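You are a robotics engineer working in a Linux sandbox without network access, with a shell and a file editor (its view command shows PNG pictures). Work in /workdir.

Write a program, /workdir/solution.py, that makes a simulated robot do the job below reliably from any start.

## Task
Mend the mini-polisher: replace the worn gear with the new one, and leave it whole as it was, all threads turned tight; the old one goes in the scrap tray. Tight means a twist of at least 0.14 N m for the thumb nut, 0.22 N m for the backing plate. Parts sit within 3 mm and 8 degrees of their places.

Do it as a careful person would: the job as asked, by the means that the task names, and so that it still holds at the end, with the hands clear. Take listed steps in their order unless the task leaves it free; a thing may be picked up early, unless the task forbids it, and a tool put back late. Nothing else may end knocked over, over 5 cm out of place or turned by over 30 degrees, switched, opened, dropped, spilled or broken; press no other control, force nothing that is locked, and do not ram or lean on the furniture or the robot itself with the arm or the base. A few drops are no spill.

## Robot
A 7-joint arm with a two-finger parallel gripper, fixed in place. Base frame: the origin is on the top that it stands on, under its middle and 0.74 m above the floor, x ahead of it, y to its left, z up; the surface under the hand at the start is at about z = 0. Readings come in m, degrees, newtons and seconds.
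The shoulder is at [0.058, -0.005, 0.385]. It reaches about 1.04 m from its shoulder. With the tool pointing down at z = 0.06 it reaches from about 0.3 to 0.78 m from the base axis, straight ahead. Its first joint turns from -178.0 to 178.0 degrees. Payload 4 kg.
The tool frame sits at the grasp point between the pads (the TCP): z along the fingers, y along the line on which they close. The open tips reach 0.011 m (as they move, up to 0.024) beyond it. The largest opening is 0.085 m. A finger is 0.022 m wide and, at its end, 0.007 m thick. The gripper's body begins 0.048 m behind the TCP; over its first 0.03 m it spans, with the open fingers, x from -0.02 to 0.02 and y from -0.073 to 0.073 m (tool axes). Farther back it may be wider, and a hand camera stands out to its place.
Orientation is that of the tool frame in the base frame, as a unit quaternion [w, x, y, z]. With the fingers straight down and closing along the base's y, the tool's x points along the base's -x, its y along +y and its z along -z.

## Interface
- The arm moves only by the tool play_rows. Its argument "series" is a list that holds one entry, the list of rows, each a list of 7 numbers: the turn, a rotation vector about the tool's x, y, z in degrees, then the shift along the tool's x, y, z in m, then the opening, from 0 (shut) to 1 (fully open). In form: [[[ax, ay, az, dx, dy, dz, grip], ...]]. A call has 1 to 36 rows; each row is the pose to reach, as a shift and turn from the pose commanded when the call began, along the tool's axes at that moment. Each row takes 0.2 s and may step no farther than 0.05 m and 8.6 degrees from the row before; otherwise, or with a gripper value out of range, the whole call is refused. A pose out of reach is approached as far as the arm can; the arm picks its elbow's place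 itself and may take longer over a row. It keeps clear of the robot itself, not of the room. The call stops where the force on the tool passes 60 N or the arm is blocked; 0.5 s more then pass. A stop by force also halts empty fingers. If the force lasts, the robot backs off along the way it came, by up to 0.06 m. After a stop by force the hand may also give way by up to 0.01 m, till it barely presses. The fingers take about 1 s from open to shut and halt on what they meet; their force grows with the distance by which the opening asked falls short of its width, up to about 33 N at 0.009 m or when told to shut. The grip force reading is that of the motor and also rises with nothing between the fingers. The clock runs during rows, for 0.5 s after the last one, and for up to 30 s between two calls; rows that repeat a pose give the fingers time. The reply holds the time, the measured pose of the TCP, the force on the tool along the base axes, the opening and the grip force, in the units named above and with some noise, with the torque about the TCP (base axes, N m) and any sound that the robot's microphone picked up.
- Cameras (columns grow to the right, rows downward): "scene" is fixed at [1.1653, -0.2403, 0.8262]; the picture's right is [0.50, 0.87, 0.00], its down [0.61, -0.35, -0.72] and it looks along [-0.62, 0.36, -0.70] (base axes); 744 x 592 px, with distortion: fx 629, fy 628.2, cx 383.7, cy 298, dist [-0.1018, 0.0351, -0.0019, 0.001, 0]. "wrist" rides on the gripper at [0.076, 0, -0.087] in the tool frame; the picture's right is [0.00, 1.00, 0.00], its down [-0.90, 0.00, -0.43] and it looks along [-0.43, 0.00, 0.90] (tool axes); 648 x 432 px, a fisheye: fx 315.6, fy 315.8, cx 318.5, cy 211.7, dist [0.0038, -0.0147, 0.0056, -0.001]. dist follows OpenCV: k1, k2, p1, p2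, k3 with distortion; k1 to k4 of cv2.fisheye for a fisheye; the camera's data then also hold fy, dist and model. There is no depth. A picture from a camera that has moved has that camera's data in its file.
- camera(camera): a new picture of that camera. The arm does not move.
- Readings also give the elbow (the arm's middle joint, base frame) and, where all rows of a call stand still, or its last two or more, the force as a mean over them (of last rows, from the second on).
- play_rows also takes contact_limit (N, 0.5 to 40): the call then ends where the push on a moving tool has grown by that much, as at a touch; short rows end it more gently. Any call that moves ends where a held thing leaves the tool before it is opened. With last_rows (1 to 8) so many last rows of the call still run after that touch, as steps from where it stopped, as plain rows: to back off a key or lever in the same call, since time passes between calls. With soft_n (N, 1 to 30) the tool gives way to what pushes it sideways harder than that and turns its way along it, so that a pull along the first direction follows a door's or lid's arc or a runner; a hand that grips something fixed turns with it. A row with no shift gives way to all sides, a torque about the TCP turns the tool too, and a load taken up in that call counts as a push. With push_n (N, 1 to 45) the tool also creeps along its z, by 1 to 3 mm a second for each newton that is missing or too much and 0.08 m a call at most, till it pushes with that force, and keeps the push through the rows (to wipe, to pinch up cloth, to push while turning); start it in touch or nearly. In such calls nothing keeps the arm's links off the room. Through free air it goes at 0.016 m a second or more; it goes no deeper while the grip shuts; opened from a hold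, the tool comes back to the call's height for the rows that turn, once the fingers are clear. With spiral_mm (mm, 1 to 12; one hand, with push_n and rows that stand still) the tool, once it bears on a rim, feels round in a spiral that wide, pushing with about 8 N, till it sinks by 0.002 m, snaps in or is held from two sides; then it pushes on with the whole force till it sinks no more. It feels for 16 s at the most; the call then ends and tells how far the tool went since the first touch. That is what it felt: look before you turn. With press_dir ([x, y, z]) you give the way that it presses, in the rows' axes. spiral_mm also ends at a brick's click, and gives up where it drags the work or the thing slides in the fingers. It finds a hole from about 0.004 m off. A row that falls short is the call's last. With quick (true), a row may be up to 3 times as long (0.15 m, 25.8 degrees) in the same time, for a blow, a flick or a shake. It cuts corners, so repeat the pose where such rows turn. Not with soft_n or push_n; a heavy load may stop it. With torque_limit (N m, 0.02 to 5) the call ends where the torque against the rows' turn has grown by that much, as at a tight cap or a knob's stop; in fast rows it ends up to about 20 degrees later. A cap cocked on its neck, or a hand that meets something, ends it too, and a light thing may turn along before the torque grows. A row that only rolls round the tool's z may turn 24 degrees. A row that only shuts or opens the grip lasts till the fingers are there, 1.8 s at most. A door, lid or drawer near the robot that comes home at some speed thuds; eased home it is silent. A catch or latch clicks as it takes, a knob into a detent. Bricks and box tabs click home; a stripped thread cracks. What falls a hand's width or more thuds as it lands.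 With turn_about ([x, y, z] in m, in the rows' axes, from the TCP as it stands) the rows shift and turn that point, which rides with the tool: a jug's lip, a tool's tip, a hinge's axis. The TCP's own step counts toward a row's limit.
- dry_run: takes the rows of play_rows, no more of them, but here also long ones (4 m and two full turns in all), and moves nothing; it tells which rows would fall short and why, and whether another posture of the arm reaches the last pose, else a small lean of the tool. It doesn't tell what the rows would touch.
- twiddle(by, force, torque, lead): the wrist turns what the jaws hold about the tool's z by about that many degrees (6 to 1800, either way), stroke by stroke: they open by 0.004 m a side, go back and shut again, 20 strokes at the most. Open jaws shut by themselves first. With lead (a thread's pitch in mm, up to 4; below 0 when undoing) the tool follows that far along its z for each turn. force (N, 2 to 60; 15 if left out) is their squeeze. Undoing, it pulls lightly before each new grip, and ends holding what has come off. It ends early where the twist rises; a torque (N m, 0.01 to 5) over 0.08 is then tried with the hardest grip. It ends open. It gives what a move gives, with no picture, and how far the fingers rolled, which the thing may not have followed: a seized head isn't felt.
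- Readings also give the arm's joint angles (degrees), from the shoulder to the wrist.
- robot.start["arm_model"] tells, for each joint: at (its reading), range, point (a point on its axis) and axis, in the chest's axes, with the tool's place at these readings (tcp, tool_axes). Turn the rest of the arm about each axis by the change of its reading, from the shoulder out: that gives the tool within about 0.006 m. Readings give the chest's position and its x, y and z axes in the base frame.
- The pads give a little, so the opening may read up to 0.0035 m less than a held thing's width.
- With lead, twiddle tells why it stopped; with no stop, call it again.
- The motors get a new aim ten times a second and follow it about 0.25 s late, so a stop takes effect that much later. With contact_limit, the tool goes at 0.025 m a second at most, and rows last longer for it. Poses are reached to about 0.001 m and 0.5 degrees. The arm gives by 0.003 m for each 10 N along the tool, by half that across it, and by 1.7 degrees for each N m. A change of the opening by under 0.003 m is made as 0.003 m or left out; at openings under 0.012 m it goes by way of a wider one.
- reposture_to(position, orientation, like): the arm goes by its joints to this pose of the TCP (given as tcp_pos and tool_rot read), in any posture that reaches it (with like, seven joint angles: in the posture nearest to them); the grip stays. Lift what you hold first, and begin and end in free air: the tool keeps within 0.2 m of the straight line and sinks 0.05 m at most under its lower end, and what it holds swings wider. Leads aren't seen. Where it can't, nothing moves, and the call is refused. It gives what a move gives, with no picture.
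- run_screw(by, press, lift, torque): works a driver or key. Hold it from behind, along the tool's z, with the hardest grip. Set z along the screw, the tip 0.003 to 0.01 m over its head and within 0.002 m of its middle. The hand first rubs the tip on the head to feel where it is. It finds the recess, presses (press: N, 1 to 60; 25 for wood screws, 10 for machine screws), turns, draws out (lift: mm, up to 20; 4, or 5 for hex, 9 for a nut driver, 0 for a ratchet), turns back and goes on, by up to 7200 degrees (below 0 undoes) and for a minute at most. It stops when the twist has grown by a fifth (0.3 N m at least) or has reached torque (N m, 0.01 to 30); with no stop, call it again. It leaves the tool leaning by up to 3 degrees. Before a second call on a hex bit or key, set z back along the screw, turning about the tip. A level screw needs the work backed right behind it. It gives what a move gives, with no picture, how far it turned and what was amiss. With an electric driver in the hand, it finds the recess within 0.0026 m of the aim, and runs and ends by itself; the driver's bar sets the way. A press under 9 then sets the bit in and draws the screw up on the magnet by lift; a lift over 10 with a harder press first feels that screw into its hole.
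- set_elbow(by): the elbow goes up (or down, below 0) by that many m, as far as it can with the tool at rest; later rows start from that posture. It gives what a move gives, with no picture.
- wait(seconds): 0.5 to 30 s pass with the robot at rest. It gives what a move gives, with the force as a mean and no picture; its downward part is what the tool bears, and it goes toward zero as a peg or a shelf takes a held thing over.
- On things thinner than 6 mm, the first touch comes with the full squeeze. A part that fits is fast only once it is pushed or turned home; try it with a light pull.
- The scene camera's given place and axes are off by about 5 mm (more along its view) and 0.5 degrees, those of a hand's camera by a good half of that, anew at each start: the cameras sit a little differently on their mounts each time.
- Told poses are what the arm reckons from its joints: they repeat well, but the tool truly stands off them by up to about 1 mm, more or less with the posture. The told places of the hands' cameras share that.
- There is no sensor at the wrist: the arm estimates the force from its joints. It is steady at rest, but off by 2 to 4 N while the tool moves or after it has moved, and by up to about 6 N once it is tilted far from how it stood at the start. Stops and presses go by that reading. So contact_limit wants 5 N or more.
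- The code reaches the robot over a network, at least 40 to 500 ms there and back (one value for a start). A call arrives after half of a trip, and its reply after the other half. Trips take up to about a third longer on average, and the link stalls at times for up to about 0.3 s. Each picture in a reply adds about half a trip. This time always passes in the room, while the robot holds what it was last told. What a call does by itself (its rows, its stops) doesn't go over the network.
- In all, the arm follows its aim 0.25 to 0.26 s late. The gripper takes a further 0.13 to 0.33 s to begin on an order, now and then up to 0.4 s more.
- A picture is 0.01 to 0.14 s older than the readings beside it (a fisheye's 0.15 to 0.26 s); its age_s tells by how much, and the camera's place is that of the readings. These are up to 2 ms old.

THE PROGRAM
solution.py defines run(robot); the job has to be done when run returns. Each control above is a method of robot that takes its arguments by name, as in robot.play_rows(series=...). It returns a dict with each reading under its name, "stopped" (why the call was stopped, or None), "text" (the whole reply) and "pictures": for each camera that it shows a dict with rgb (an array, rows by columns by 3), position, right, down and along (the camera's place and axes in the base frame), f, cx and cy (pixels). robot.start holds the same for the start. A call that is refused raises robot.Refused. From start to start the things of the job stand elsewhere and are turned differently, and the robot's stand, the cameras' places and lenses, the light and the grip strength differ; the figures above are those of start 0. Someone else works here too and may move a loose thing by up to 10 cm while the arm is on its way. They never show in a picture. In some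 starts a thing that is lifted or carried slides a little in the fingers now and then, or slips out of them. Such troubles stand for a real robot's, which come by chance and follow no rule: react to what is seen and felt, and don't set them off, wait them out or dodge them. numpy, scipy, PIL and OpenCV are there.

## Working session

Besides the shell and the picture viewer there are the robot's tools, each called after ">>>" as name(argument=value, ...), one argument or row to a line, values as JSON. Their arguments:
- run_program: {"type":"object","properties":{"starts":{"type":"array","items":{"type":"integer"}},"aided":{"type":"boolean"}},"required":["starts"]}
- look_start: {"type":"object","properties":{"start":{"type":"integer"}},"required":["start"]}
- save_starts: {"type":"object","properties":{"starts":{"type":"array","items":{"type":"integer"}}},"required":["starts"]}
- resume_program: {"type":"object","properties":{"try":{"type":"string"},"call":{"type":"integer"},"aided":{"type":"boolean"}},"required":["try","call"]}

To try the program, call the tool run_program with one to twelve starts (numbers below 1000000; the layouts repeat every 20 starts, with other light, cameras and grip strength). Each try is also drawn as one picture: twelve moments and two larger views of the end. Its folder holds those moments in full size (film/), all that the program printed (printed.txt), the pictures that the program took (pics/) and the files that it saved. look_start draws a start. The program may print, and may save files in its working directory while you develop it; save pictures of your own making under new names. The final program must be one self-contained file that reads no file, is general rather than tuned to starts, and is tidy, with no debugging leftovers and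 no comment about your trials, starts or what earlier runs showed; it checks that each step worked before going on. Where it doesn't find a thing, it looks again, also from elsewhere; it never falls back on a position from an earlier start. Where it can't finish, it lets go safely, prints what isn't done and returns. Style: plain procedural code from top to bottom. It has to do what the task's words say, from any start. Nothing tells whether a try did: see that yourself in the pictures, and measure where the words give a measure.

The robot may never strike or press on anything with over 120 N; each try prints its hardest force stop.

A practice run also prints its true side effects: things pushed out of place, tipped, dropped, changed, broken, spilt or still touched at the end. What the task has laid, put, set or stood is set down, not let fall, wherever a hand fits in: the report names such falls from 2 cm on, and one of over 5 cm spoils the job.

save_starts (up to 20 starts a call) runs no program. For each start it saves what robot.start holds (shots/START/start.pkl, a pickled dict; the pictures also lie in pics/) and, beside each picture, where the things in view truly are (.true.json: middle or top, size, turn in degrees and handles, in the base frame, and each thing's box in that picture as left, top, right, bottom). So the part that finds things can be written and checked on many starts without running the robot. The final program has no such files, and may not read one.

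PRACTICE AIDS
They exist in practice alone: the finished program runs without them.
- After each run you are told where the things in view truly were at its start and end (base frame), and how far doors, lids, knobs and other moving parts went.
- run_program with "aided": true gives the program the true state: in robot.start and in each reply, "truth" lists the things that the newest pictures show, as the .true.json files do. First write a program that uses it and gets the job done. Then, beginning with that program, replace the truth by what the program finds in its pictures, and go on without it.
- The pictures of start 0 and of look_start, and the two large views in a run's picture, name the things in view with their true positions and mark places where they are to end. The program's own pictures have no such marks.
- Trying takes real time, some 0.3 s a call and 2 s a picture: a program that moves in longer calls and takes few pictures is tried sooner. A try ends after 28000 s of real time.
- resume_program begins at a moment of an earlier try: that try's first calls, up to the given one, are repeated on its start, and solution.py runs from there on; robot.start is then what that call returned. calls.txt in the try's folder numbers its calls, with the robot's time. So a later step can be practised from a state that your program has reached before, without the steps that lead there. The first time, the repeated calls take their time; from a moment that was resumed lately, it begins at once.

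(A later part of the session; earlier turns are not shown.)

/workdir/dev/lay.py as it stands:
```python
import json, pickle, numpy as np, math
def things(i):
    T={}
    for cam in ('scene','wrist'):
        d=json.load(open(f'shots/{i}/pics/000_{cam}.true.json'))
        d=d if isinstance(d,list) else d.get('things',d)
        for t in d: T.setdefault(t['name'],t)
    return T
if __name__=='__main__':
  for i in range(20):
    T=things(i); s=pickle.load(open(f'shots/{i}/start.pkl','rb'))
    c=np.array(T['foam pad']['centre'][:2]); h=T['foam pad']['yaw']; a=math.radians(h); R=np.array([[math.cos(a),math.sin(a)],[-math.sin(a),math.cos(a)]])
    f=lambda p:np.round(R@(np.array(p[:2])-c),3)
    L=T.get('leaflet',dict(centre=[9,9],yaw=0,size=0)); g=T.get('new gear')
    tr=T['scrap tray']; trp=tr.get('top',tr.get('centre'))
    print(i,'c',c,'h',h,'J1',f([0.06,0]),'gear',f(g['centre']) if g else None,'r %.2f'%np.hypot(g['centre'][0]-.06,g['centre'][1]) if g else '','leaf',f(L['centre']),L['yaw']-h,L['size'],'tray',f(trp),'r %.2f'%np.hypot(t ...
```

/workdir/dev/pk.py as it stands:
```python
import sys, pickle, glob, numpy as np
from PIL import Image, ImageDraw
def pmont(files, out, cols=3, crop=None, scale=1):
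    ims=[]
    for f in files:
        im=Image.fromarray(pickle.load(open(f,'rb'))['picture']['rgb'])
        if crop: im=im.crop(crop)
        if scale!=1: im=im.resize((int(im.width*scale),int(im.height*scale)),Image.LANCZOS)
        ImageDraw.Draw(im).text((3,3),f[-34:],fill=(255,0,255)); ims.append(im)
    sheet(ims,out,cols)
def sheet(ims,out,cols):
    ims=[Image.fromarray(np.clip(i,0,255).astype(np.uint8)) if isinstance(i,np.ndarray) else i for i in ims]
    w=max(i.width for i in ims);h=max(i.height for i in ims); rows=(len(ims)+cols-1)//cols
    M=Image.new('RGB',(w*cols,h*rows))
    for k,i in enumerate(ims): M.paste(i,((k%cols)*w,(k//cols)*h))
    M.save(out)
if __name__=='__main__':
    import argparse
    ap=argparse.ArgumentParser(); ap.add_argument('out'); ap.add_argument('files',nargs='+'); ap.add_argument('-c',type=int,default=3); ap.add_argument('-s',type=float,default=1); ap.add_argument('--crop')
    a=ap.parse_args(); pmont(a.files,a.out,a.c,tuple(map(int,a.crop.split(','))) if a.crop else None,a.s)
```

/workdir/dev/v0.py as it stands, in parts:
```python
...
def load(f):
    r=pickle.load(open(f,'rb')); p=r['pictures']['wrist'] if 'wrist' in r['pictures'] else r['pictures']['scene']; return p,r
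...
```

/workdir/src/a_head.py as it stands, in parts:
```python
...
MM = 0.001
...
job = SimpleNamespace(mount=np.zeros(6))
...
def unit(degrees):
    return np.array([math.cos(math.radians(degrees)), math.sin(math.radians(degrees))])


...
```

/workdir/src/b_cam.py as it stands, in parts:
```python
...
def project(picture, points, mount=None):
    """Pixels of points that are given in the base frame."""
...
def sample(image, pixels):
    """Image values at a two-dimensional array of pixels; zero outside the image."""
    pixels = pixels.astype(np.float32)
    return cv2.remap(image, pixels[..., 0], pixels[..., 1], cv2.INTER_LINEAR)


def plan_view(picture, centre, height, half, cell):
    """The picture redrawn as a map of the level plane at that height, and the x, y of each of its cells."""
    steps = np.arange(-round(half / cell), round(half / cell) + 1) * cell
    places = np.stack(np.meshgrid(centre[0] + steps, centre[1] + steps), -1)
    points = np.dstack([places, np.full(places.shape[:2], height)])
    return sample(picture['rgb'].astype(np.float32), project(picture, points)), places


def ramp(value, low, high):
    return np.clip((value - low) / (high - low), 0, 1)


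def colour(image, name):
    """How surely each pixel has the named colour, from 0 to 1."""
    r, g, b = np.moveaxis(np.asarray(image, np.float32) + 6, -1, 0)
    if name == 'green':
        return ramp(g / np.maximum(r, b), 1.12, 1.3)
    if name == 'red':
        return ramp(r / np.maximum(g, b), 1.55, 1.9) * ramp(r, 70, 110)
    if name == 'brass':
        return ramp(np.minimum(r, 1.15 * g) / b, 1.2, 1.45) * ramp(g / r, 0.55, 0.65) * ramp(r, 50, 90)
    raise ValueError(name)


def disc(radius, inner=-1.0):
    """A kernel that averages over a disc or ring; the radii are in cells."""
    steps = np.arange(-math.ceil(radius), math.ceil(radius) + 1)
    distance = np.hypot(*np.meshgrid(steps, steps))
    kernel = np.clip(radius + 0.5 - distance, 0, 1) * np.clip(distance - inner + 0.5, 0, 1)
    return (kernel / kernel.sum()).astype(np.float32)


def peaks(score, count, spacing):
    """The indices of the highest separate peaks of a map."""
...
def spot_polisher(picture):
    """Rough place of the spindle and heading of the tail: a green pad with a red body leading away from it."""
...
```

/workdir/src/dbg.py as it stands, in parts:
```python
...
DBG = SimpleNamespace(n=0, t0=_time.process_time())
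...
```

View /tmp/m.png

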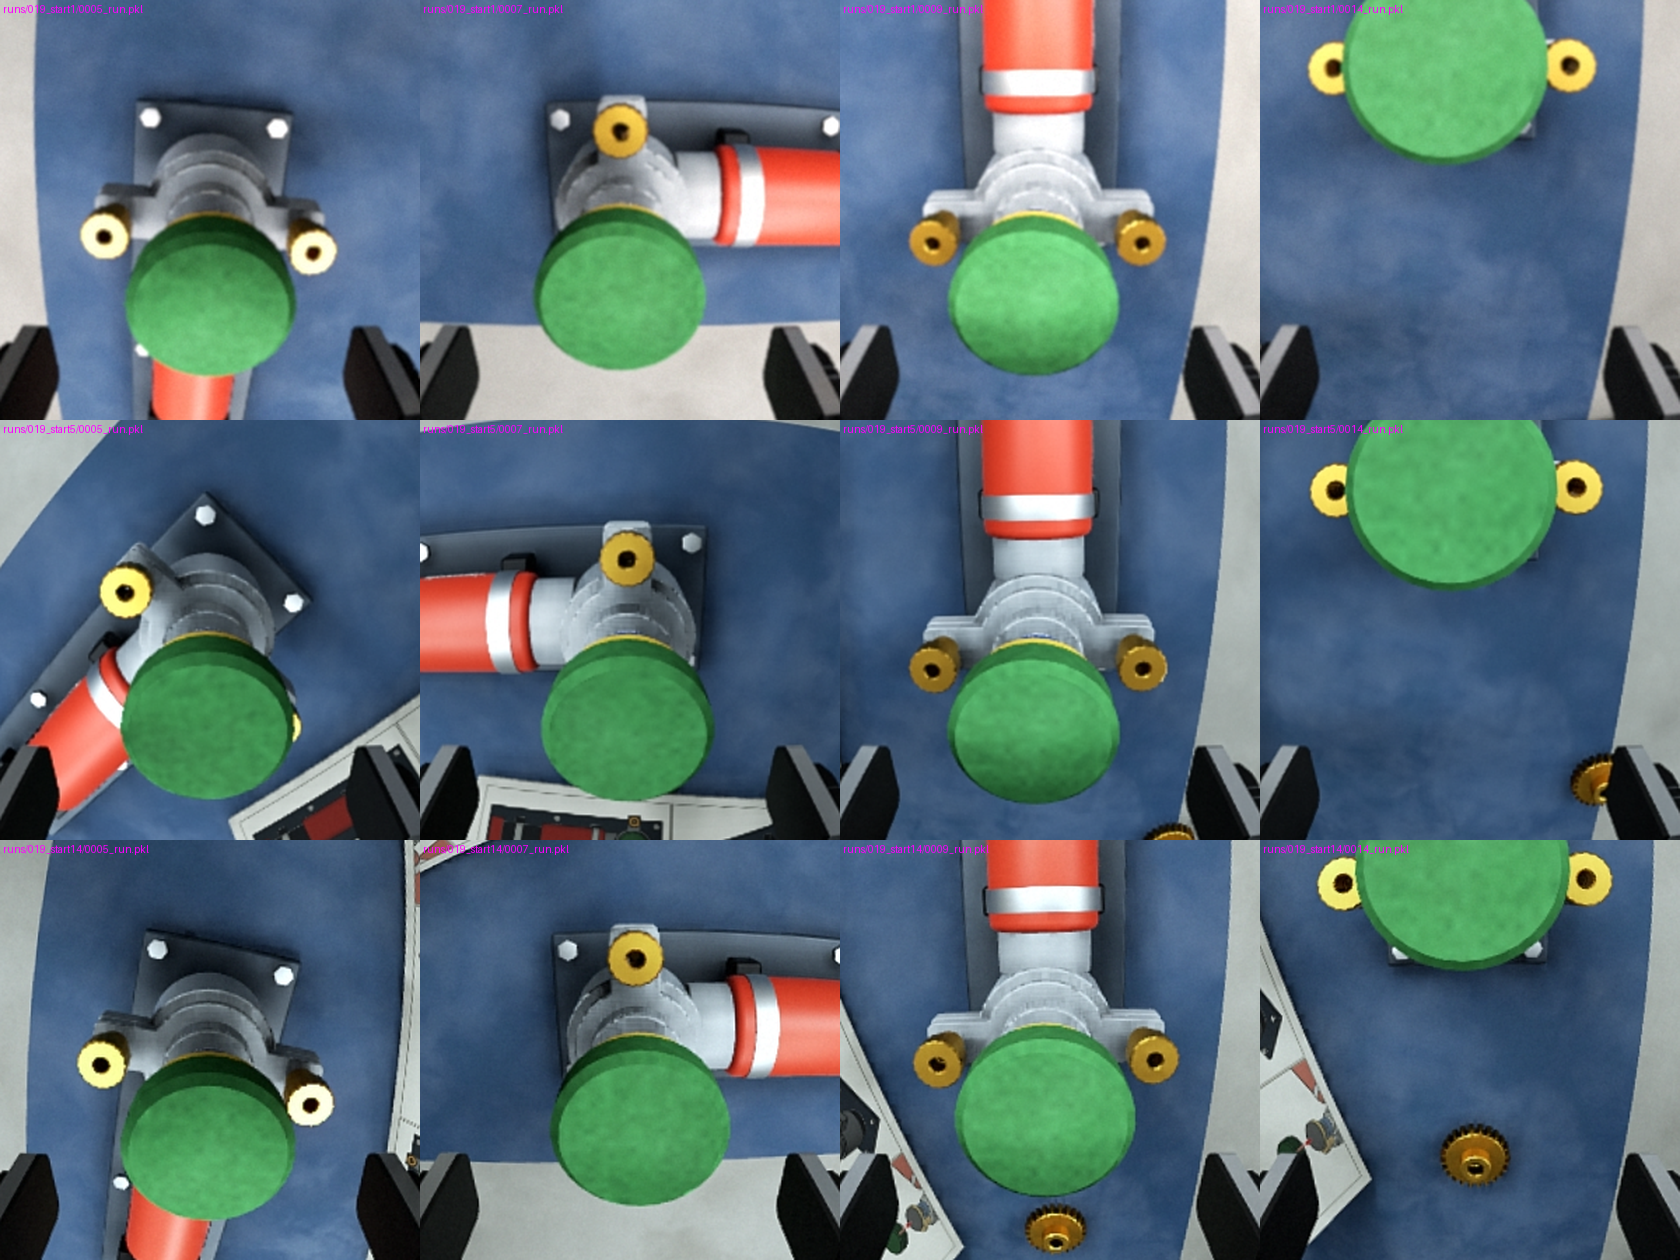

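```bash
cd /workdir; cat > src/a_parts.py <<'EOF'
def part_model(name, width, height, seat, grasp, edges, faces):
    """A round part, in mm. It is gripped across `width` with the fingertips `grasp` above its foot, and its foot
    belongs at height `seat`. From above it shows circular `edges` and coloured rings (`faces`) at its top."""
    return SimpleNamespace(name=name, width=width * MM, height=height * MM, seat=seat * MM, grasp=grasp * MM,
                           edges=[r * MM for r in edges], faces=[(a * MM, b * MM, c) for a, b, c in faces])


PAD = part_model('foam pad', 56, 22, 142.5, 4, [27.5], [(0, 24, 'green')])
PLATE = part_model('backing plate', 50, 23, 119, 13, [22.8, 24.8], [(0, 20, 'dark')])
COLLAR = part_model('dust collar', 32, 12, 107, 1.5, [6, 15.6], [(7.5, 14, 'blue')])
SEAL = part_model('grease seal', 27, 8, 99, 1, [5.2, 13.2], [(6.5, 12, 'pale')])
NUT = part_model('thumb nut', 22, 26, 83, 15, [3.45, 10.4], [(4.5, 9.5, 'brass')])
COVER = part_model('gear cover', 42, 24, 75, 12, [6, 20.6], [(8, 19, 'pale')])
BEARING = part_model('ball bearing', 30, 9, 85, 0.7, [5, 7.8, 12.5, 14.6], [(8.5, 11.8, 'blue')])
WORN_GEAR = part_model('worn gear', 22, 22, 63, 12.5, [5.5, 10.5], [(6.5, 20, 'brown')])
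NEW_GEAR = part_model('new gear', 22, 22, 63, 12.5, [5.5, 10.5], [(6.5, 20, 'brass')])
STUD_OFFSET = 46 * MM


EOF
python3 - <<'EOF'
s=open('/workdir/src/b_cam.py').read()
s=s.replace("""        return ramp(np.minimum(r, 1.15 * g) / b, 1.2, 1.45) * ramp(g / r, 0.55, 0.65) * ramp(r, 50, 90)
""","""        glare = 0.25 * ramp(g, 215, 250)
        return ramp(np.minimum(r, 1.15 * g) / b + glare, 1.2, 1.45) * ramp(g / r, 0.52, 0.62) * ramp(r, 45, 80)
    if name == 'blue':
        return ramp(b / r, 1.3, 1.6)
    if name == 'brown':
        return ramp(r / np.maximum(g, b), 1.15, 1.35) * ramp(g / r, 0.8, 0.7) * ramp(g, 110, 80)
    if name == 'dark':
        return ramp(np.maximum(np.maximum(r, g), b), 130, 95)
    if name == 'pale':
        dimmest = np.minimum(np.minimum(r, g), b)
        return ramp(np.maximum(np.maximum(r, g), b) / dimmest, 1.45, 1.25) * ramp(dimmest, 70, 110)
""")
open('/workdir/src/b_cam.py','w').write(s)
EOF
cat > src/c_see.py <<'EOF'
# ---------------------------------------------------------------- finding things in pictures

def circle_points(centre, radii, count=48):
    """Points on level circles about a centre, by radius and angle, and the outward direction for each angle."""
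    angles = np.linspace(0, 2 * np.pi, count, endpoint=False)
    spokes = np.column_stack([np.cos(angles), np.sin(angles), np.zeros(count)])
    return np.asarray(centre) + np.multiply.outer(radii, spokes), spokes[:, :2]


def roundness(view, radii, cell):
    """For each cell of a map, how well the edges around it run along circles of these radii, from -1 to 1."""
    smooth = cv2.GaussianBlur(np.sqrt(view), (0, 0), 0.8)
    slope = cv2.Sobel(smooth, -1, 1, 0) + 1j * cv2.Sobel(smooth, -1, 0, 1)
    grain = (slope ** 2).sum(2)
    grain /= np.abs(grain) + 4
    scores = []
    for radius in radii:
        ring = disc(radius / cell + 0.7, radius / cell - 0.7)
        steps = np.arange(len(ring)) - len(ring) // 2
        twice = 2 * np.arctan2(steps[:, None], steps)
        scores.append(cv2.filter2D(grain.real, -1, ring * np.cos(twice))
                      + cv2.filter2D(grain.imag, -1, ring * np.sin(twice)))
    return np.mean(scores, 0)


def fit_circles(picture, centre, radii):
    """Refine the centre of concentric level circles from their edges; also gives the share of edges that agree."""
    image = cv2.GaussianBlur(picture['rgb'].astype(np.float32), (0, 0), 0.5)
    centre, agreed = np.array(centre, float), 0.0
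    for span in (1.6 * MM, 1.1 * MM, 0.9 * MM):
        offsets = np.linspace(-span, span, 25)
        rows, gaps, weights = [], [], []
        for index, radius in enumerate(radii):
            inner, spokes = circle_points(centre, radius + offsets - 0.4 * MM)
            outer, _ = circle_points(centre, radius + offsets + 0.4 * MM)
            contrast = np.linalg.norm(sample(image, project(picture, outer)) - sample(image, project(picture, inner)),
                                      axis=2)
            best = contrast.argmax(0)
            rows.append(np.hstack([spokes, np.tile(np.eye(len(radii))[index], (len(spokes), 1))]))
            gaps.append(offsets[best])
            weights.append(ramp(contrast.max(0), 4, 30) * (best > 0) * (best < len(offsets) - 1))
        rows, gaps, weights = np.vstack(rows), np.concatenate(gaps), np.concatenate(weights)
        misfit = np.zeros(len(gaps))
        for _ in range(6):
            trust = weights / (1 + (misfit / (0.25 * MM)) ** 2)
            change = np.linalg.solve(rows.T * trust @ rows + 0.05 * np.eye(rows.shape[1]), rows.T * trust @ gaps)
            misfit = gaps - rows @ change
        centre[:2] += change[:2]
        agreed = float(np.mean((weights > 0.2) & (np.abs(misfit) < 0.4 * MM)))
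    return centre, agreed


def find_upright(picture, part, near, within, foot=0.0):
    """The places of upright parts of that kind within some distance of `near`, with scores, the likeliest first."""
    cell = 0.8 * MM
    top = foot + part.height
    view, places = plan_view(picture, near, top, within + 0.03, cell)
    tint = np.min([cv2.filter2D(colour(view, name), -1, disc(outer / cell, inner / cell - 0.5))
                   for inner, outer, name in part.faces], 0)
    score = roundness(view, part.edges, cell) * tint * (np.linalg.norm(places - near, axis=2) <= within)
    found = []
    for peak in peaks(score, 3, 0.012 / cell):
        if score[peak] > 0.3:
            centre, agreed = fit_circles(picture, [*places[peak], top], part.edges)
            found.append(SimpleNamespace(place=centre[:2], score=float(score[peak]), agreed=agreed))
    return found


def stud_places(spindle, heading):
    return [spindle + side * STUD_OFFSET * unit(heading + 90) for side in (-1, 1)]


def fit_polisher(pictures, spindle, heading):
    """Fit the spindle's place, the polisher's heading and the camera's mounting error to the nuts in the pictures."""
    top = NUT.seat + NUT.height
    mount_spread = np.array([3 * MM] * 3 + [0.006] * 3)
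    for within in (0.016, 0.005):
        sightings = []
        for picture in pictures:
            for index, stud in enumerate(stud_places(spindle, heading)):
                for nut in find_upright(picture, NUT, stud, within, NUT.seat)[:1]:
                    if nut.score > 0.5 and nut.agreed > 0.6:
                        sightings.append((picture, index, project(picture, [*nut.place, top])))
        if len(sightings) < 6:
            return None

        def misfit(values):
            studs = stud_places(values[:2], values[2])
            pixels = [project(picture, [*studs[index], top], values[3:]) - seen for picture, index, seen in sightings]
            return np.concatenate([*pixels, 0.3 * values[3:] / mount_spread])

        fit = least_squares(misfit, [*spindle, heading, *job.mount], x_scale=[MM, MM, 1, *mount_spread],
                            loss='soft_l1', f_scale=0.7)
        spindle, heading, job.mount = fit.x[:2], fit.x[2], fit.x[3:]
        log('calib', len(sightings), fit.x[:3], fit.x[3:] * 1000, 'rms', float(np.sqrt(np.mean(fit.fun[:-6] ** 2))))  # DBG
    return (spindle, heading) if np.median(np.abs(fit.fun[:-6])) < 1.0 else None


EOF
cat > dev/lib.py <<'EOF'
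import sys, pickle, time, glob; sys.path.insert(0,'/workdir/dev')
exec(''.join(open('/workdir/src/%s.py'%n).read() for n in ('a_head','a_parts','b_cam','c_see','d_arm')))
np.set_printoptions(precision=4,suppress=True,linewidth=170)
def log(*a): print(*[np.round(x, 4) if isinstance(x, (np.ndarray, float, np.floating)) else x for x in a])
from pk import sheet
def L(f): return pickle.load(open(f,'rb'))
EOF
cat > dev/t2.py <<'EOF'
exec(open('dev/lib.py').read())
from lay import things
cal={}
for i in (0,1,3,5,6,7,8,11,13,14,16,17):
    fs=sorted(glob.glob(f'runs/019_start{i}/*.pkl')); P=[L(f)['picture'] for f in fs][:-1]
    T=things(i); c0=np.array(T['foam pad']['centre'][:2]); h0=T['foam pad']['yaw']
    job.mount=np.zeros(6); c,h=spot_polisher(P[0]); t=time.time()
    print('==',i,c0,h0)
    r=fit_polisher(P[:7],c,h); cal[i]=(job.mount.copy(),r)
    print('err',(r[0]-c0)*1000,'%.2f'%(r[1]-h0),'%.1fs'%(time.time()-t))
    g=np.array(T['new gear']['centre'][:2])
    print('  gear',[(np.round((f.place-g)*1000,1).tolist(),round(f.score,2),round(f.agreed,2)) for p in P for f in find_upright(p,NEW_GEAR,g,0.1)[:1]])
    print('  pad',[(np.round((f.place-r[0])*1000,1).tolist(),round(f.score,2),round(f.agreed,2)) for p in P for f in find_upright(p,PAD,r[0],0.02,PAD.seat)[:1]])
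pickle.dump(cal,open('dev/cal19.pkl','wb'))
EOF
python3 dev/t2.py
```

```text
== 0 [0.49 0.14] 0.0
calib 12 [ 0.4898  0.1409 -0.3293] [-1.29   -2.8613  0.4741 -0.306  -1.3874 -0.3656] rms 0.5225
calib 12 [ 0.4898  0.1409 -0.3248] [-1.2811 -2.862   0.485  -0.3398 -1.4195 -0.4426] rms 0.5212
err [-0.1919  0.9345] -0.32 0.3s
  gear [([1.6, 1.2], 0.73, 0.79), ([3.1, 1.6], 0.56, 0.41), ([2.9, 1.1], 0.54, 0.42), ([1.6, 2.0], 0.78, 0.51), ([2.9, 2.0], 0.47, 0.47)]
  pad [([-1.0, 0.4], 0.85, 0.69), ([-1.7, 0.0], 0.86, 0.92), ([0.0, 1.3], 0.93, 0.94), ([1.4, -0.2], 0.94, 0.94), ([0.6, -1.4], 0.91, 0.77), ([-0.2, -0.3], 0.83, 0.94), ([-0.3, 0.2], 0.84, 0.88), ([1.7, -1.5], 0.86, 0.81)]
== 1 [0.39 0.24] 0.0
calib 12 [ 0.3897  0.2396 -0.3697] [ 3.5355 -0.0496 -1.1511  2.9457 -4.6633  7.4095] rms 0.362
calib 12 [ 0.3897  0.2396 -0.3856] [ 3.5787 -0.0737 -1.1315  2.8762 -4.8179  7.4213] rms 0.3666
err [-0.2918 -0.3624] -0.39 0.3s
  gear [([-14.3, -9.6], 0.31, 0.39), ([-5.9, -16.3], 0.43, 0.29)]
  pad [([-1.3, 0.5], 0.82, 0.56), ([-2.0, 0.1], 0.8, 0.88), ([-0.2, 1.2], 0.92, 0.92), ([1.3, -0.5], 0.94, 1.0), ([-0.2, -1.0], 0.92, 0.92), ([0.1, -0.3], 0.79, 0.88), ([-0.6, 0.4], 0.81, 0.58), ([2.6, -1.8], 0.87, 0.77)]
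== 3 [0.49 0.19] 0.0
calib 12 [0.4896 0.1898 0.213 ] [ 2.6103  2.97   -0.7999  1.0529 -1.471  -5.0764] rms 0.316
calib 12 [0.4896 0.1898 0.2041] [ 2.5904  2.9538 -0.822   0.9683 -1.422  -4.8761] rms 0.3156
err [-0.3955 -0.1747] 0.20 0.3s
  gear [([-0.2, -0.8], 0.62, 0.47), ([-0.0, -1.5], 0.56, 0.64), ([2.2, -0.4], 0.33, 0.44), ([0.8, -0.8], 0.48, 0.41), ([0.6, -0.0], 0.71, 0.5), ([3.1, -1.2], 0.62, 0.42)]
  pad [([-1.1, 0.3], 0.84, 0.77), ([-1.6, 0.4], 0.83, 0.85), ([0.3, 1.2], 0.91, 0.94), ([1.1, 0.0], 0.93, 1.0), ([-0.2, -1.5], 0.9, 0.92), ([-0.1, -0.2], 0.58, 0.73), ([-0.6, -0.1], 0.84, 0.81), ([0.1, -3.2], 0.87, 0.77)]
== 5 [ 0.19 -0.49] -90.0
calib 10 [  0.1907  -0.4908 -89.7863] [ 1.5621 -0.9598  0.309  -0.4978  2.1946  6.5841] rms 0.4911
calib 10 [  0.1907  -0.4908 -89.7724] [ 1.5462 -0.9385  0.3232 -0.3926  2.3177  6.4353] rms 0.5006
err [ 0.6976 -0.7697] 0.23 0.3s
  gear [([1.3, -0.1], 0.65, 0.71), ([-1.6, -4.2], 0.45, 0.41), ([3.0, -1.7], 0.54, 0.49), ([0.8, -2.5], 0.69, 0.48), ([0.3, -4.3], 0.54, 0.51)]
  pad [([-0.6, 0.2], 0.83, 0.75), ([-0.4, 0.3], 0.87, 0.81), ([-1.1, 0.2], 0.89, 0.85), ([-0.1, -1.6], 0.94, 1.0), ([1.3, 0.8], 0.94, 0.96), ([-0.0, 0.4], 0.83, 0.96), ([-0.0, 0.2], 0.83, 0.81), ([-2.0, -1.1], 0.85, 0.88)]
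== 6 [ 0.14 -0.44] -90.0
calib 11 [  0.1398  -0.4397 -90.0391] [ 1.0221  4.8853  1.2339  1.2237 -1.3453  6.2431] rms 0.3583
calib 11 [  0.1398  -0.4397 -90.0477] [ 1.0184  4.8982  1.2356  1.3398 -1.336   6.2949] rms 0.3544
err [-0.165  0.344] -0.05 0.3s
  gear [([0.3, 0.6], 0.7, 0.53), ([0.3, 0.2], 0.36, 0.53), ([0.3, -0.8], 0.69, 0.56), ([0.8, -2.3], 0.58, 0.35), ([1.7, -1.9], 0.7, 0.46), ([0.1, -1.7], 0.68, 0.46), ([0.6, -0.9], 0.76, 0.61)]
  pad [([-0.1, 0.6], 0.82, 0.67), ([-0.9, 0.6], 0.83, 0.9), ([-1.7, -0.0], 0.86, 0.83), ([-0.3, -1.3], 0.93, 0.98), ([1.8, 0.3], 0.89, 0.92), ([-0.3, 0.4], 0.48, 0.73), ([0.1, 0.2], 0.83, 0.9), ([-1.8, -1.2], 0.84, 0.75)]
== 7 [0.39 0.19] 0.0
calib 12 [ 0.3907  0.1897 -0.3694] [ 3.4324  5.4879  4.4264  3.9352 -5.3134  6.224 ] rms 0.5149
calib 12 [ 0.3907  0.1897 -0.3667] [ 3.4222  5.4911  4.3944  3.8689 -5.2488  6.1812] rms 0.5146
err [ 0.6591 -0.3473] -0.37 0.3s
  gear [([-1.1, -0.9], 0.64, 0.5), ([-1.1, -0.5], 0.58, 0.61), ([0.5, 0.3], 0.73, 0.72), ([0.2, -0.8], 0.56, 0.74), ([0.1, -0.3], 0.73, 0.78), ([0.1, -0.5], 0.79, 0.66), ([2.9, -1.6], 0.85, 0.62)]
  pad [([-0.5, 0.1], 0.86, 0.75), ([-1.6, 0.4], 0.87, 0.92), ([-0.2, 1.1], 0.9, 0.96), ([1.0, -0.2], 0.93, 0.94), ([-0.4, -1.2], 0.81, 0.94), ([-0.5, -1.3], 0.47, 0.31), ([-0.6, -0.3], 0.84, 0.79), ([2.3, -3.0], 0.88, 0.81)]
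== 8 [0.34 0.29] 0.0
calib 12 [ 0.3403  0.2899 -0.0667] [-1.2178 -0.0897 -1.7337 -2.1436  1.8915  2.1354] rms 0.199
calib 12 [ 0.3403  0.2899 -0.0528] [-1.2006 -0.0846 -1.7489 -2.1422  1.8492  1.9373] rms 0.2006
err [ 0.2751 -0.0797] -0.05 0.3s
  gear [([1.4, -0.2], 0.57, 0.47), ([1.3, 0.2], 0.57, 0.49), ([2.0, -0.4], 0.64, 0.43), ([1.7, -0.7], 0.55, 0.53), ([1.5, -0.4], 0.68, 0.52), ([1.7, -0.3], 0.71, 0.48)]
  pad [([-1.4, -0.1], 0.85, 0.71), ([-1.7, -0.3], 0.83, 0.88), ([-0.5, 1.8], 0.91, 0.94), ([1.0, 0.0], 0.94, 1.0), ([-0.3, -1.7], 0.86, 0.9), ([-0.3, 0.1], 0.81, 0.88), ([-0.2, 0.1], 0.84, 0.73), ([1.0, -3.0], 0.91, 0.79)]
== 11 [0.44 0.29] 0.0
calib 10 [ 0.4408  0.2907 -0.7707] [ 0.7792  1.0547  2.9466 -2.9594 -7.377   8.9625] rms 0.2776
calib 10 [ 0.4408  0.2907 -0.7406] [ 0.6958  1.0444  2.9625 -2.9921 -6.907   8.5425] rms 0.267
err [0.7981 0.6744] -0.74 0.2s
  gear [([1.2, 3.6], 0.8, 0.53), ([2.1, 3.6], 0.74, 0.43), ([3.2, 2.7], 0.62, 0.4), ([3.5, 4.0], 0.45, 0.49), ([2.7, 4.3], 0.57, 0.54), ([4.1, 3.7], 0.56, 0.35), ([2.8, 4.0], 0.69, 0.47), ([6.7, 3.5], 0.58, 0.49)]
  pad [([-0.7, -0.8], 0.83, 0.73), ([-0.7, -1.1], 0.92, 0.92), ([-0.3, -1.6], 0.92, 0.88), ([1.1, -0.4], 0.93, 1.0), ([-0.6, 1.6], 0.92, 0.96), ([-0.2, -0.4], 0.64, 0.79), ([-0.4, -0.4], 0.84, 0.81), ([3.3, -1.7], 0.88, 0.79)]
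== 13 [0.39 0.29] 0.0
calib 12 [ 0.3902  0.2903 -0.1115] [-2.3816  2.209  -5.0475 -2.3234  1.7678  2.9952] rms 0.1977
calib 12 [ 0.3902  0.2903 -0.0803] [-2.3796  2.1846 -5.0224 -2.3865  1.8951  2.605 ] rms 0.1997
err [0.1666 0.323 ] -0.08 0.3s
  gear [([0.1, 0.6], 0.83, 0.79), ([0.5, 0.3], 0.84, 0.82), ([0.9, 0.6], 0.76, 0.77), ([83.5, 34.0], 0.35, 0.38), ([0.1, 0.4], 0.73, 0.57), ([0.5, 0.4], 0.73, 0.62), ([0.3, 0.2], 0.72, 0.59), ([2.1, -1.6], 0.62, 0.42)]
  pad [([-1.4, -0.0], 0.83, 0.69), ([-1.7, -0.5], 0.84, 0.92), ([-0.4, 1.7], 0.92, 0.96), ([1.2, -0.0], 0.92, 0.9), ([-0.1, -1.3], 0.88, 0.88), ([-0.1, 0.0], 0.78, 0.88), ([-0.4, 0.2], 0.87, 0.88), ([0.8, -2.8], 0.86, 0.83)]
== 14 [ 0.445 -0.035] -45.0
calib 12 [  0.4452  -0.0353 -45.0551] [ 0.9836  3.6612  4.5768  0.1302 -3.4678  5.3661] rms 0.6161
calib 12 [  0.4452  -0.0353 -45.0674] [ 1.0056  3.7065  4.5915  0.3054 -3.6805  5.7113] rms 0.6266
err [ 0.2373 -0.3484] -0.07 0.3s
  gear [([-0.2, 1.7], 0.65, 0.69), ([0.9, -1.3], 0.6, 0.42), ([0.1, 0.4], 0.7, 0.75), ([0.2, 1.5], 0.63, 0.64), ([0.5, 0.7], 0.75, 0.44)]
  pad [([-0.8, 0.7], 0.86, 0.79), ([-0.8, 0.9], 0.84, 0.85), ([1.2, 1.6], 0.93, 0.9), ([0.7, -1.3], 0.94, 0.96), ([-1.0, -0.9], 0.89, 0.9), ([-0.6, 0.6], 0.52, 0.71), ([-0.4, 0.2], 0.87, 0.92), ([-0.4, -1.9], 0.88, 0.75)]
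== 16 [0.44 0.09] 0.0
calib 10 [ 0.4403  0.0903 -0.0471] [ 1.5141 -2.0803 -5.5948 -0.1654 -0.3554  9.7363] rms 0.673
calib 10 [ 0.4403  0.0903 -0.0449] [ 1.4988 -2.0692 -5.6072 -0.1241 -0.1764  9.4863] rms 0.6572
err [0.3215 0.2702] -0.04 0.2s
  gear [([2.2, 0.5], 0.72, 0.39), ([2.3, 0.7], 0.57, 0.67), ([2.1, 0.7], 0.49, 0.5), ([1.2, 2.3], 0.5, 0.44), ([0.6, 1.9], 0.58, 0.44), ([0.4, 1.2], 0.39, 0.42), ([1.5, 1.5], 0.58, 0.45), ([1.8, 3.1], 0.42, 0.43)]
  pad [([-0.6, -0.7], 0.83, 0.67), ([-1.4, -0.4], 0.87, 0.83), ([0.2, -1.0], 0.88, 0.81), ([1.3, -0.6], 0.94, 0.98), ([-0.0, 1.6], 0.94, 0.94), ([-0.5, -0.2], 0.87, 0.96), ([-0.1, -0.3], 0.84, 0.81), ([1.5, -0.2], 0.87, 0.85)]
== 17 [ 0.41  -0.212] -45.0
calib 10 [  0.4098  -0.2124 -45.012 ] [-0.5559  5.1041  3.1327 -1.6566  0.4212  1.6084] rms 0.2215
calib 10 [  0.4098  -0.2124 -45.0188] [-0.5285  5.0873  3.1315 -1.7815  0.2248  1.7201] rms 0.2255
err [-0.1593 -0.4088] -0.02 0.3s
  gear [([-0.8, 0.2], 0.3, 0.48), ([-0.6, -0.2], 0.33, 0.51), ([-0.2, -1.1], 0.6, 0.58), ([0.3, 0.5], 0.55, 0.53), ([-0.3, -0.3], 0.72, 0.67), ([-0.2, -0.4], 0.73, 0.64), ([-0.1, -1.6], 0.84, 0.79)]
  pad [([-1.4, -0.1], 0.85, 0.52), ([-1.2, 0.1], 0.86, 0.94), ([-0.9, -0.8], 0.92, 0.94), ([0.6, -0.6], 0.94, 0.94), ([0.8, 1.3], 0.86, 0.81), ([-0.5, 0.4], 0.44, 0.62), ([-0.3, 0.6], 0.85, 0.79), ([-1.4, -2.6], 0.88, 0.81)]
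```

```bash
cd /workdir; grep -h -i "left\|leav\|thud\|heard" runs/0*/log.txt runs/0*/printed.txt | cut -c1-330 | sort | uniq | head; grep -h "out of reach" runs/0*/log.txt | cut -c1-400 | head -3
```

```text
    | heard: thud
    | stopped in row 1: the held thing left the tool; the commanded pose is now the measured one
    | stopped in row 2: the held thing left the tool; the commanded pose is now the measured one
move t 469.1 p [0.4896, 0.1867, 0.1613] yaw -99.8 F [0.9, -0.2, 0.1] T [0.08, 0.12, -0.22] w 0.0 gf 26.3 stopped in row 1: the held thing left the tool; the commanded pose is now the measured one
move t 504.9 p [0.4906, 0.1398, 0.1823] yaw 20.1 F [0.1, 2.0, -1.1] T [-0.23, 0.1, -0.04] w 0.0228 gf 1.4 stopped in row 2: the held thing left the tool; the commanded pose is now the measured one
    | out of reach, approached as far as the arm can: row 12 (row 12: joint 7 at its end (1 is at the shoulder); short by 0.0 m and 10.0 degrees)
    | out of reach, approached as far as the arm can: row 17 (row 17: joint 5, 7 at its end (1 is at the shoulder); short by 0.003 m and 7.0 degrees) / stops so far: 3, the hardest at 70 N
    | out of reach, approached as far as the arm can: row 3 (row 3: joint 5, 7 at its end (1 is at the shoulder); short by 0.006 m and 5.0 degrees) / stops so far: 8, the hardest at 90 N
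```

```bash
cd /workdir; cat > dev/t3.py <<'EOF'
exec(open('dev/lib.py').read())
def bare_bench(picture, centre, half):
    cell = 2 * MM
    view, places = plan_view(picture, centre, 0.0, half, cell)
    view = cv2.GaussianBlur(view, (0, 0), 0.7)
    ground = cv2.medianBlur(view.astype(np.uint8), 51).astype(np.float32)
    odd = np.abs(np.log((view + 30) / (ground + 30))).max(2) > 0.16
    bench = np.maximum(colour(ground, 'pale'), colour(ground, 'blue') * ramp(ground[..., 2], 60, 80)) > 0.5
    bare = cv2.morphologyEx((bench & ~odd).astype(np.uint8), cv2.MORPH_CLOSE, np.ones((2, 2)))
    return view, bare
cal=pickle.load(open('dev/cal19.pkl','rb')); ims=[]
for i in (0,1,3,5,7,8,13,16):
    fs=sorted(glob.glob(f'runs/019_start{i}/*.pkl')); job.mount,(c,h)=cal[i]
    v,b=bare_bench(L(fs[-2])['picture'],c-0.12*unit(h+90),0.4)
    o=v.copy(); o[b==0]=o[b==0]*0.5+[127,0,127]; ims.append(o[::-1])
job.mount=np.load('dev/cal0.npy')
for f in ('010_start0/park','010_start0/empty0','018_start0/s0','010_start0/tray'):
    p=L(f'runs/{f}.pkl')['pictures']['wrist']; v,b=bare_bench(p,p['position'][:2],0.4); o=v.copy(); o[b==0]=o[b==0]*0.5+[127,0,127]; ims.append(o[::-1])
sheet(ims,'/tmp/m.png',4)
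EOF
python3 dev/t3.py
```

```text
Traceback (most recent call last):
  File "/workdir/dev/t3.py", line 18, in <module>
    p=L(f'runs/{f}.pkl')['pictures']['wrist']; v,b=bare_bench(p,p['position'][:2],0.4); o=v.copy(); o[b==0]=o[b==0]*0.5+[127,0,127]; ims.append(o[::-1])
                                                   ~~~~~~~~~~^^^^^^^^^^^^^^^^^^^^^^^^^
  File "/workdir/dev/t3.py", line 4, in bare_bench
    view, places = plan_view(picture, centre, 0.0, half, cell)
                   ~~~~~~~~~^^^^^^^^^^^^^^^^^^^^^^^^^^^^^^^^^^
  File "<string>", line 99, in plan_view
  File "<string>", line 71, in project
  File "<string>", line 66, in camera_pose
  File "scipy/spatial/transform/_rotation.pyx", line 1280, in scipy.spatial.transform._rotation.Rotation.from_rotvec
ValueError: Expected `rot_vec` to have shape (3,) or (N, 3), got (8,)
```

View /tmp/m.png

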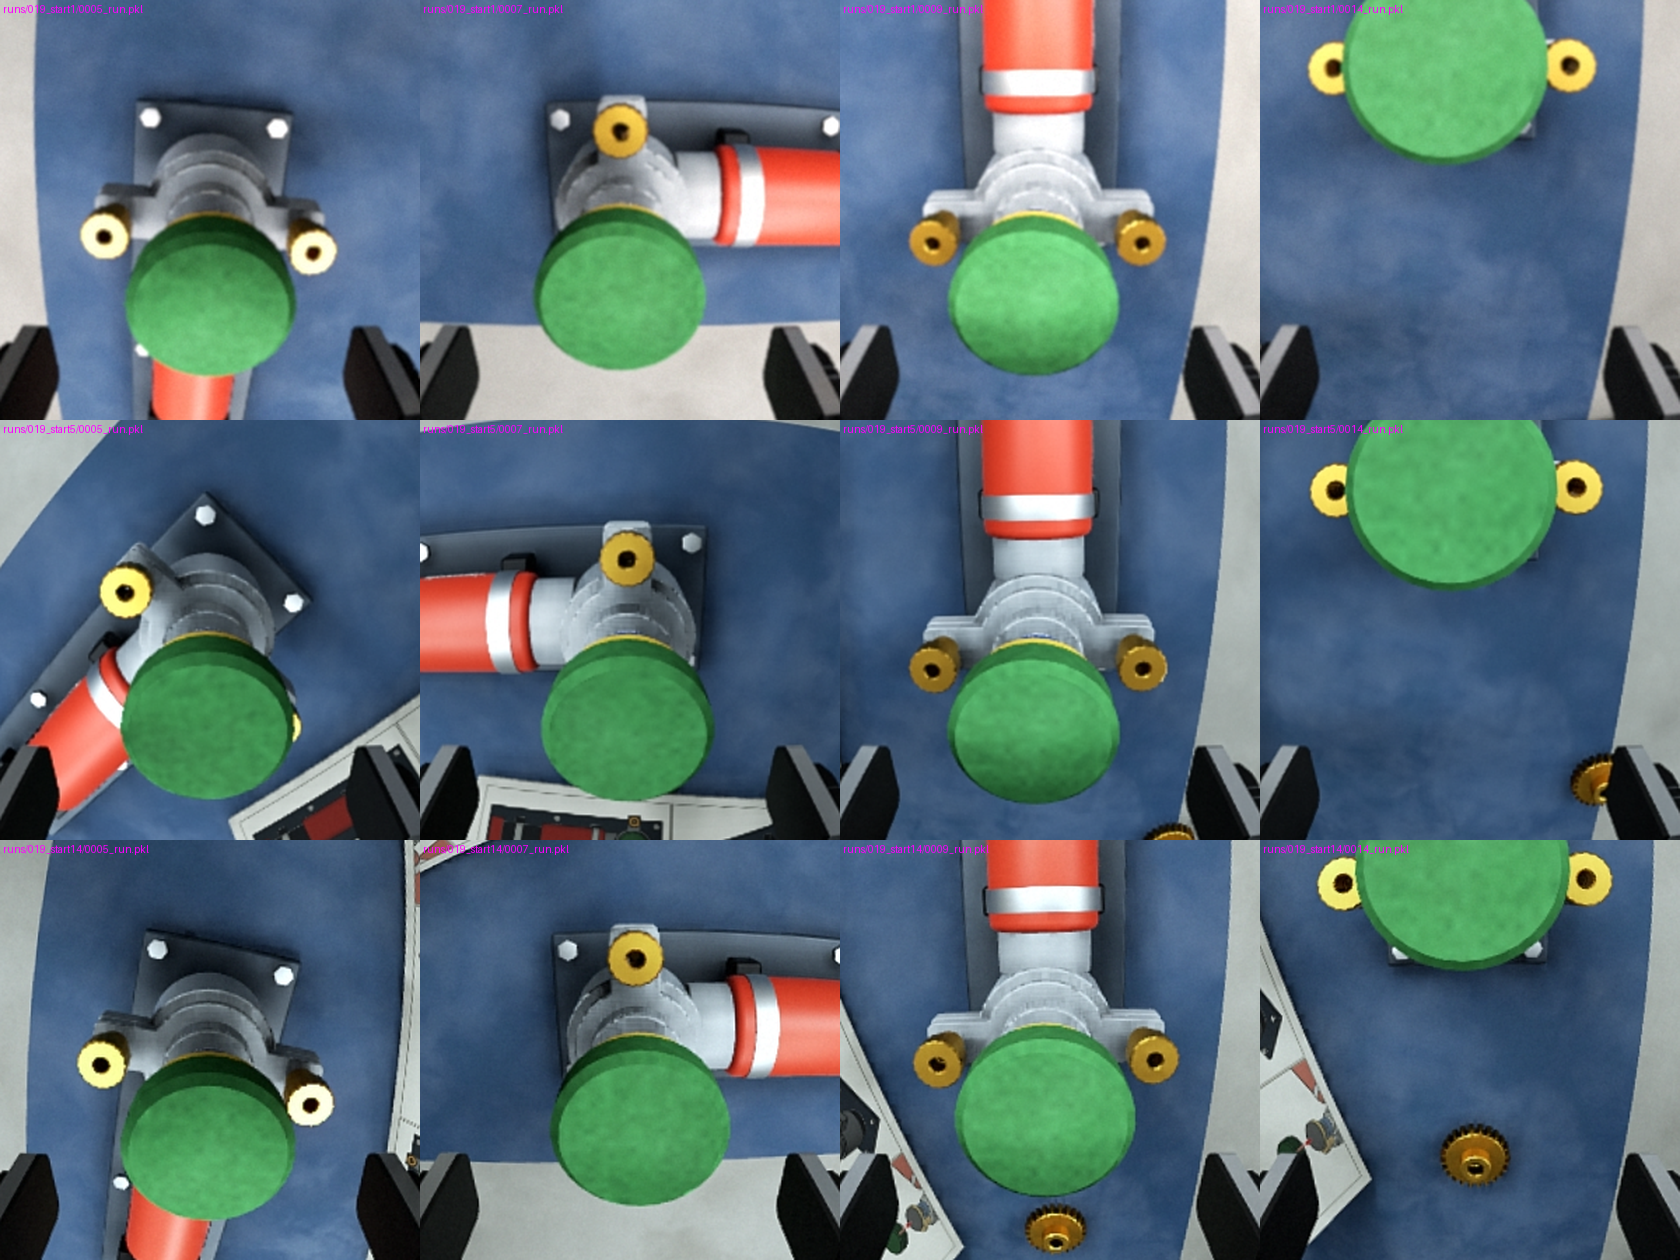

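```bash
cd /workdir; ls src dev; sed -i "s/np.load('dev\/cal0.npy')/np.load('dev\/cal0.npy')[:6]/" dev/t3.py; python3 dev/t3.py && cp /tmp/m.png /tmp/free.png
```

```text
dev:
base.py
c1.py
cal0.npy
cal19.pkl
e1.py
e2.py
e3.py
e4.py
lay.py
lib.py
m1.py
mont.py
pk.py
t.py
t1.py
t2.py
t3.py
v0.py

src:
a_head.py
a_parts.py
b_cam.py
c_see.py
d_arm.py
dbg.py
```

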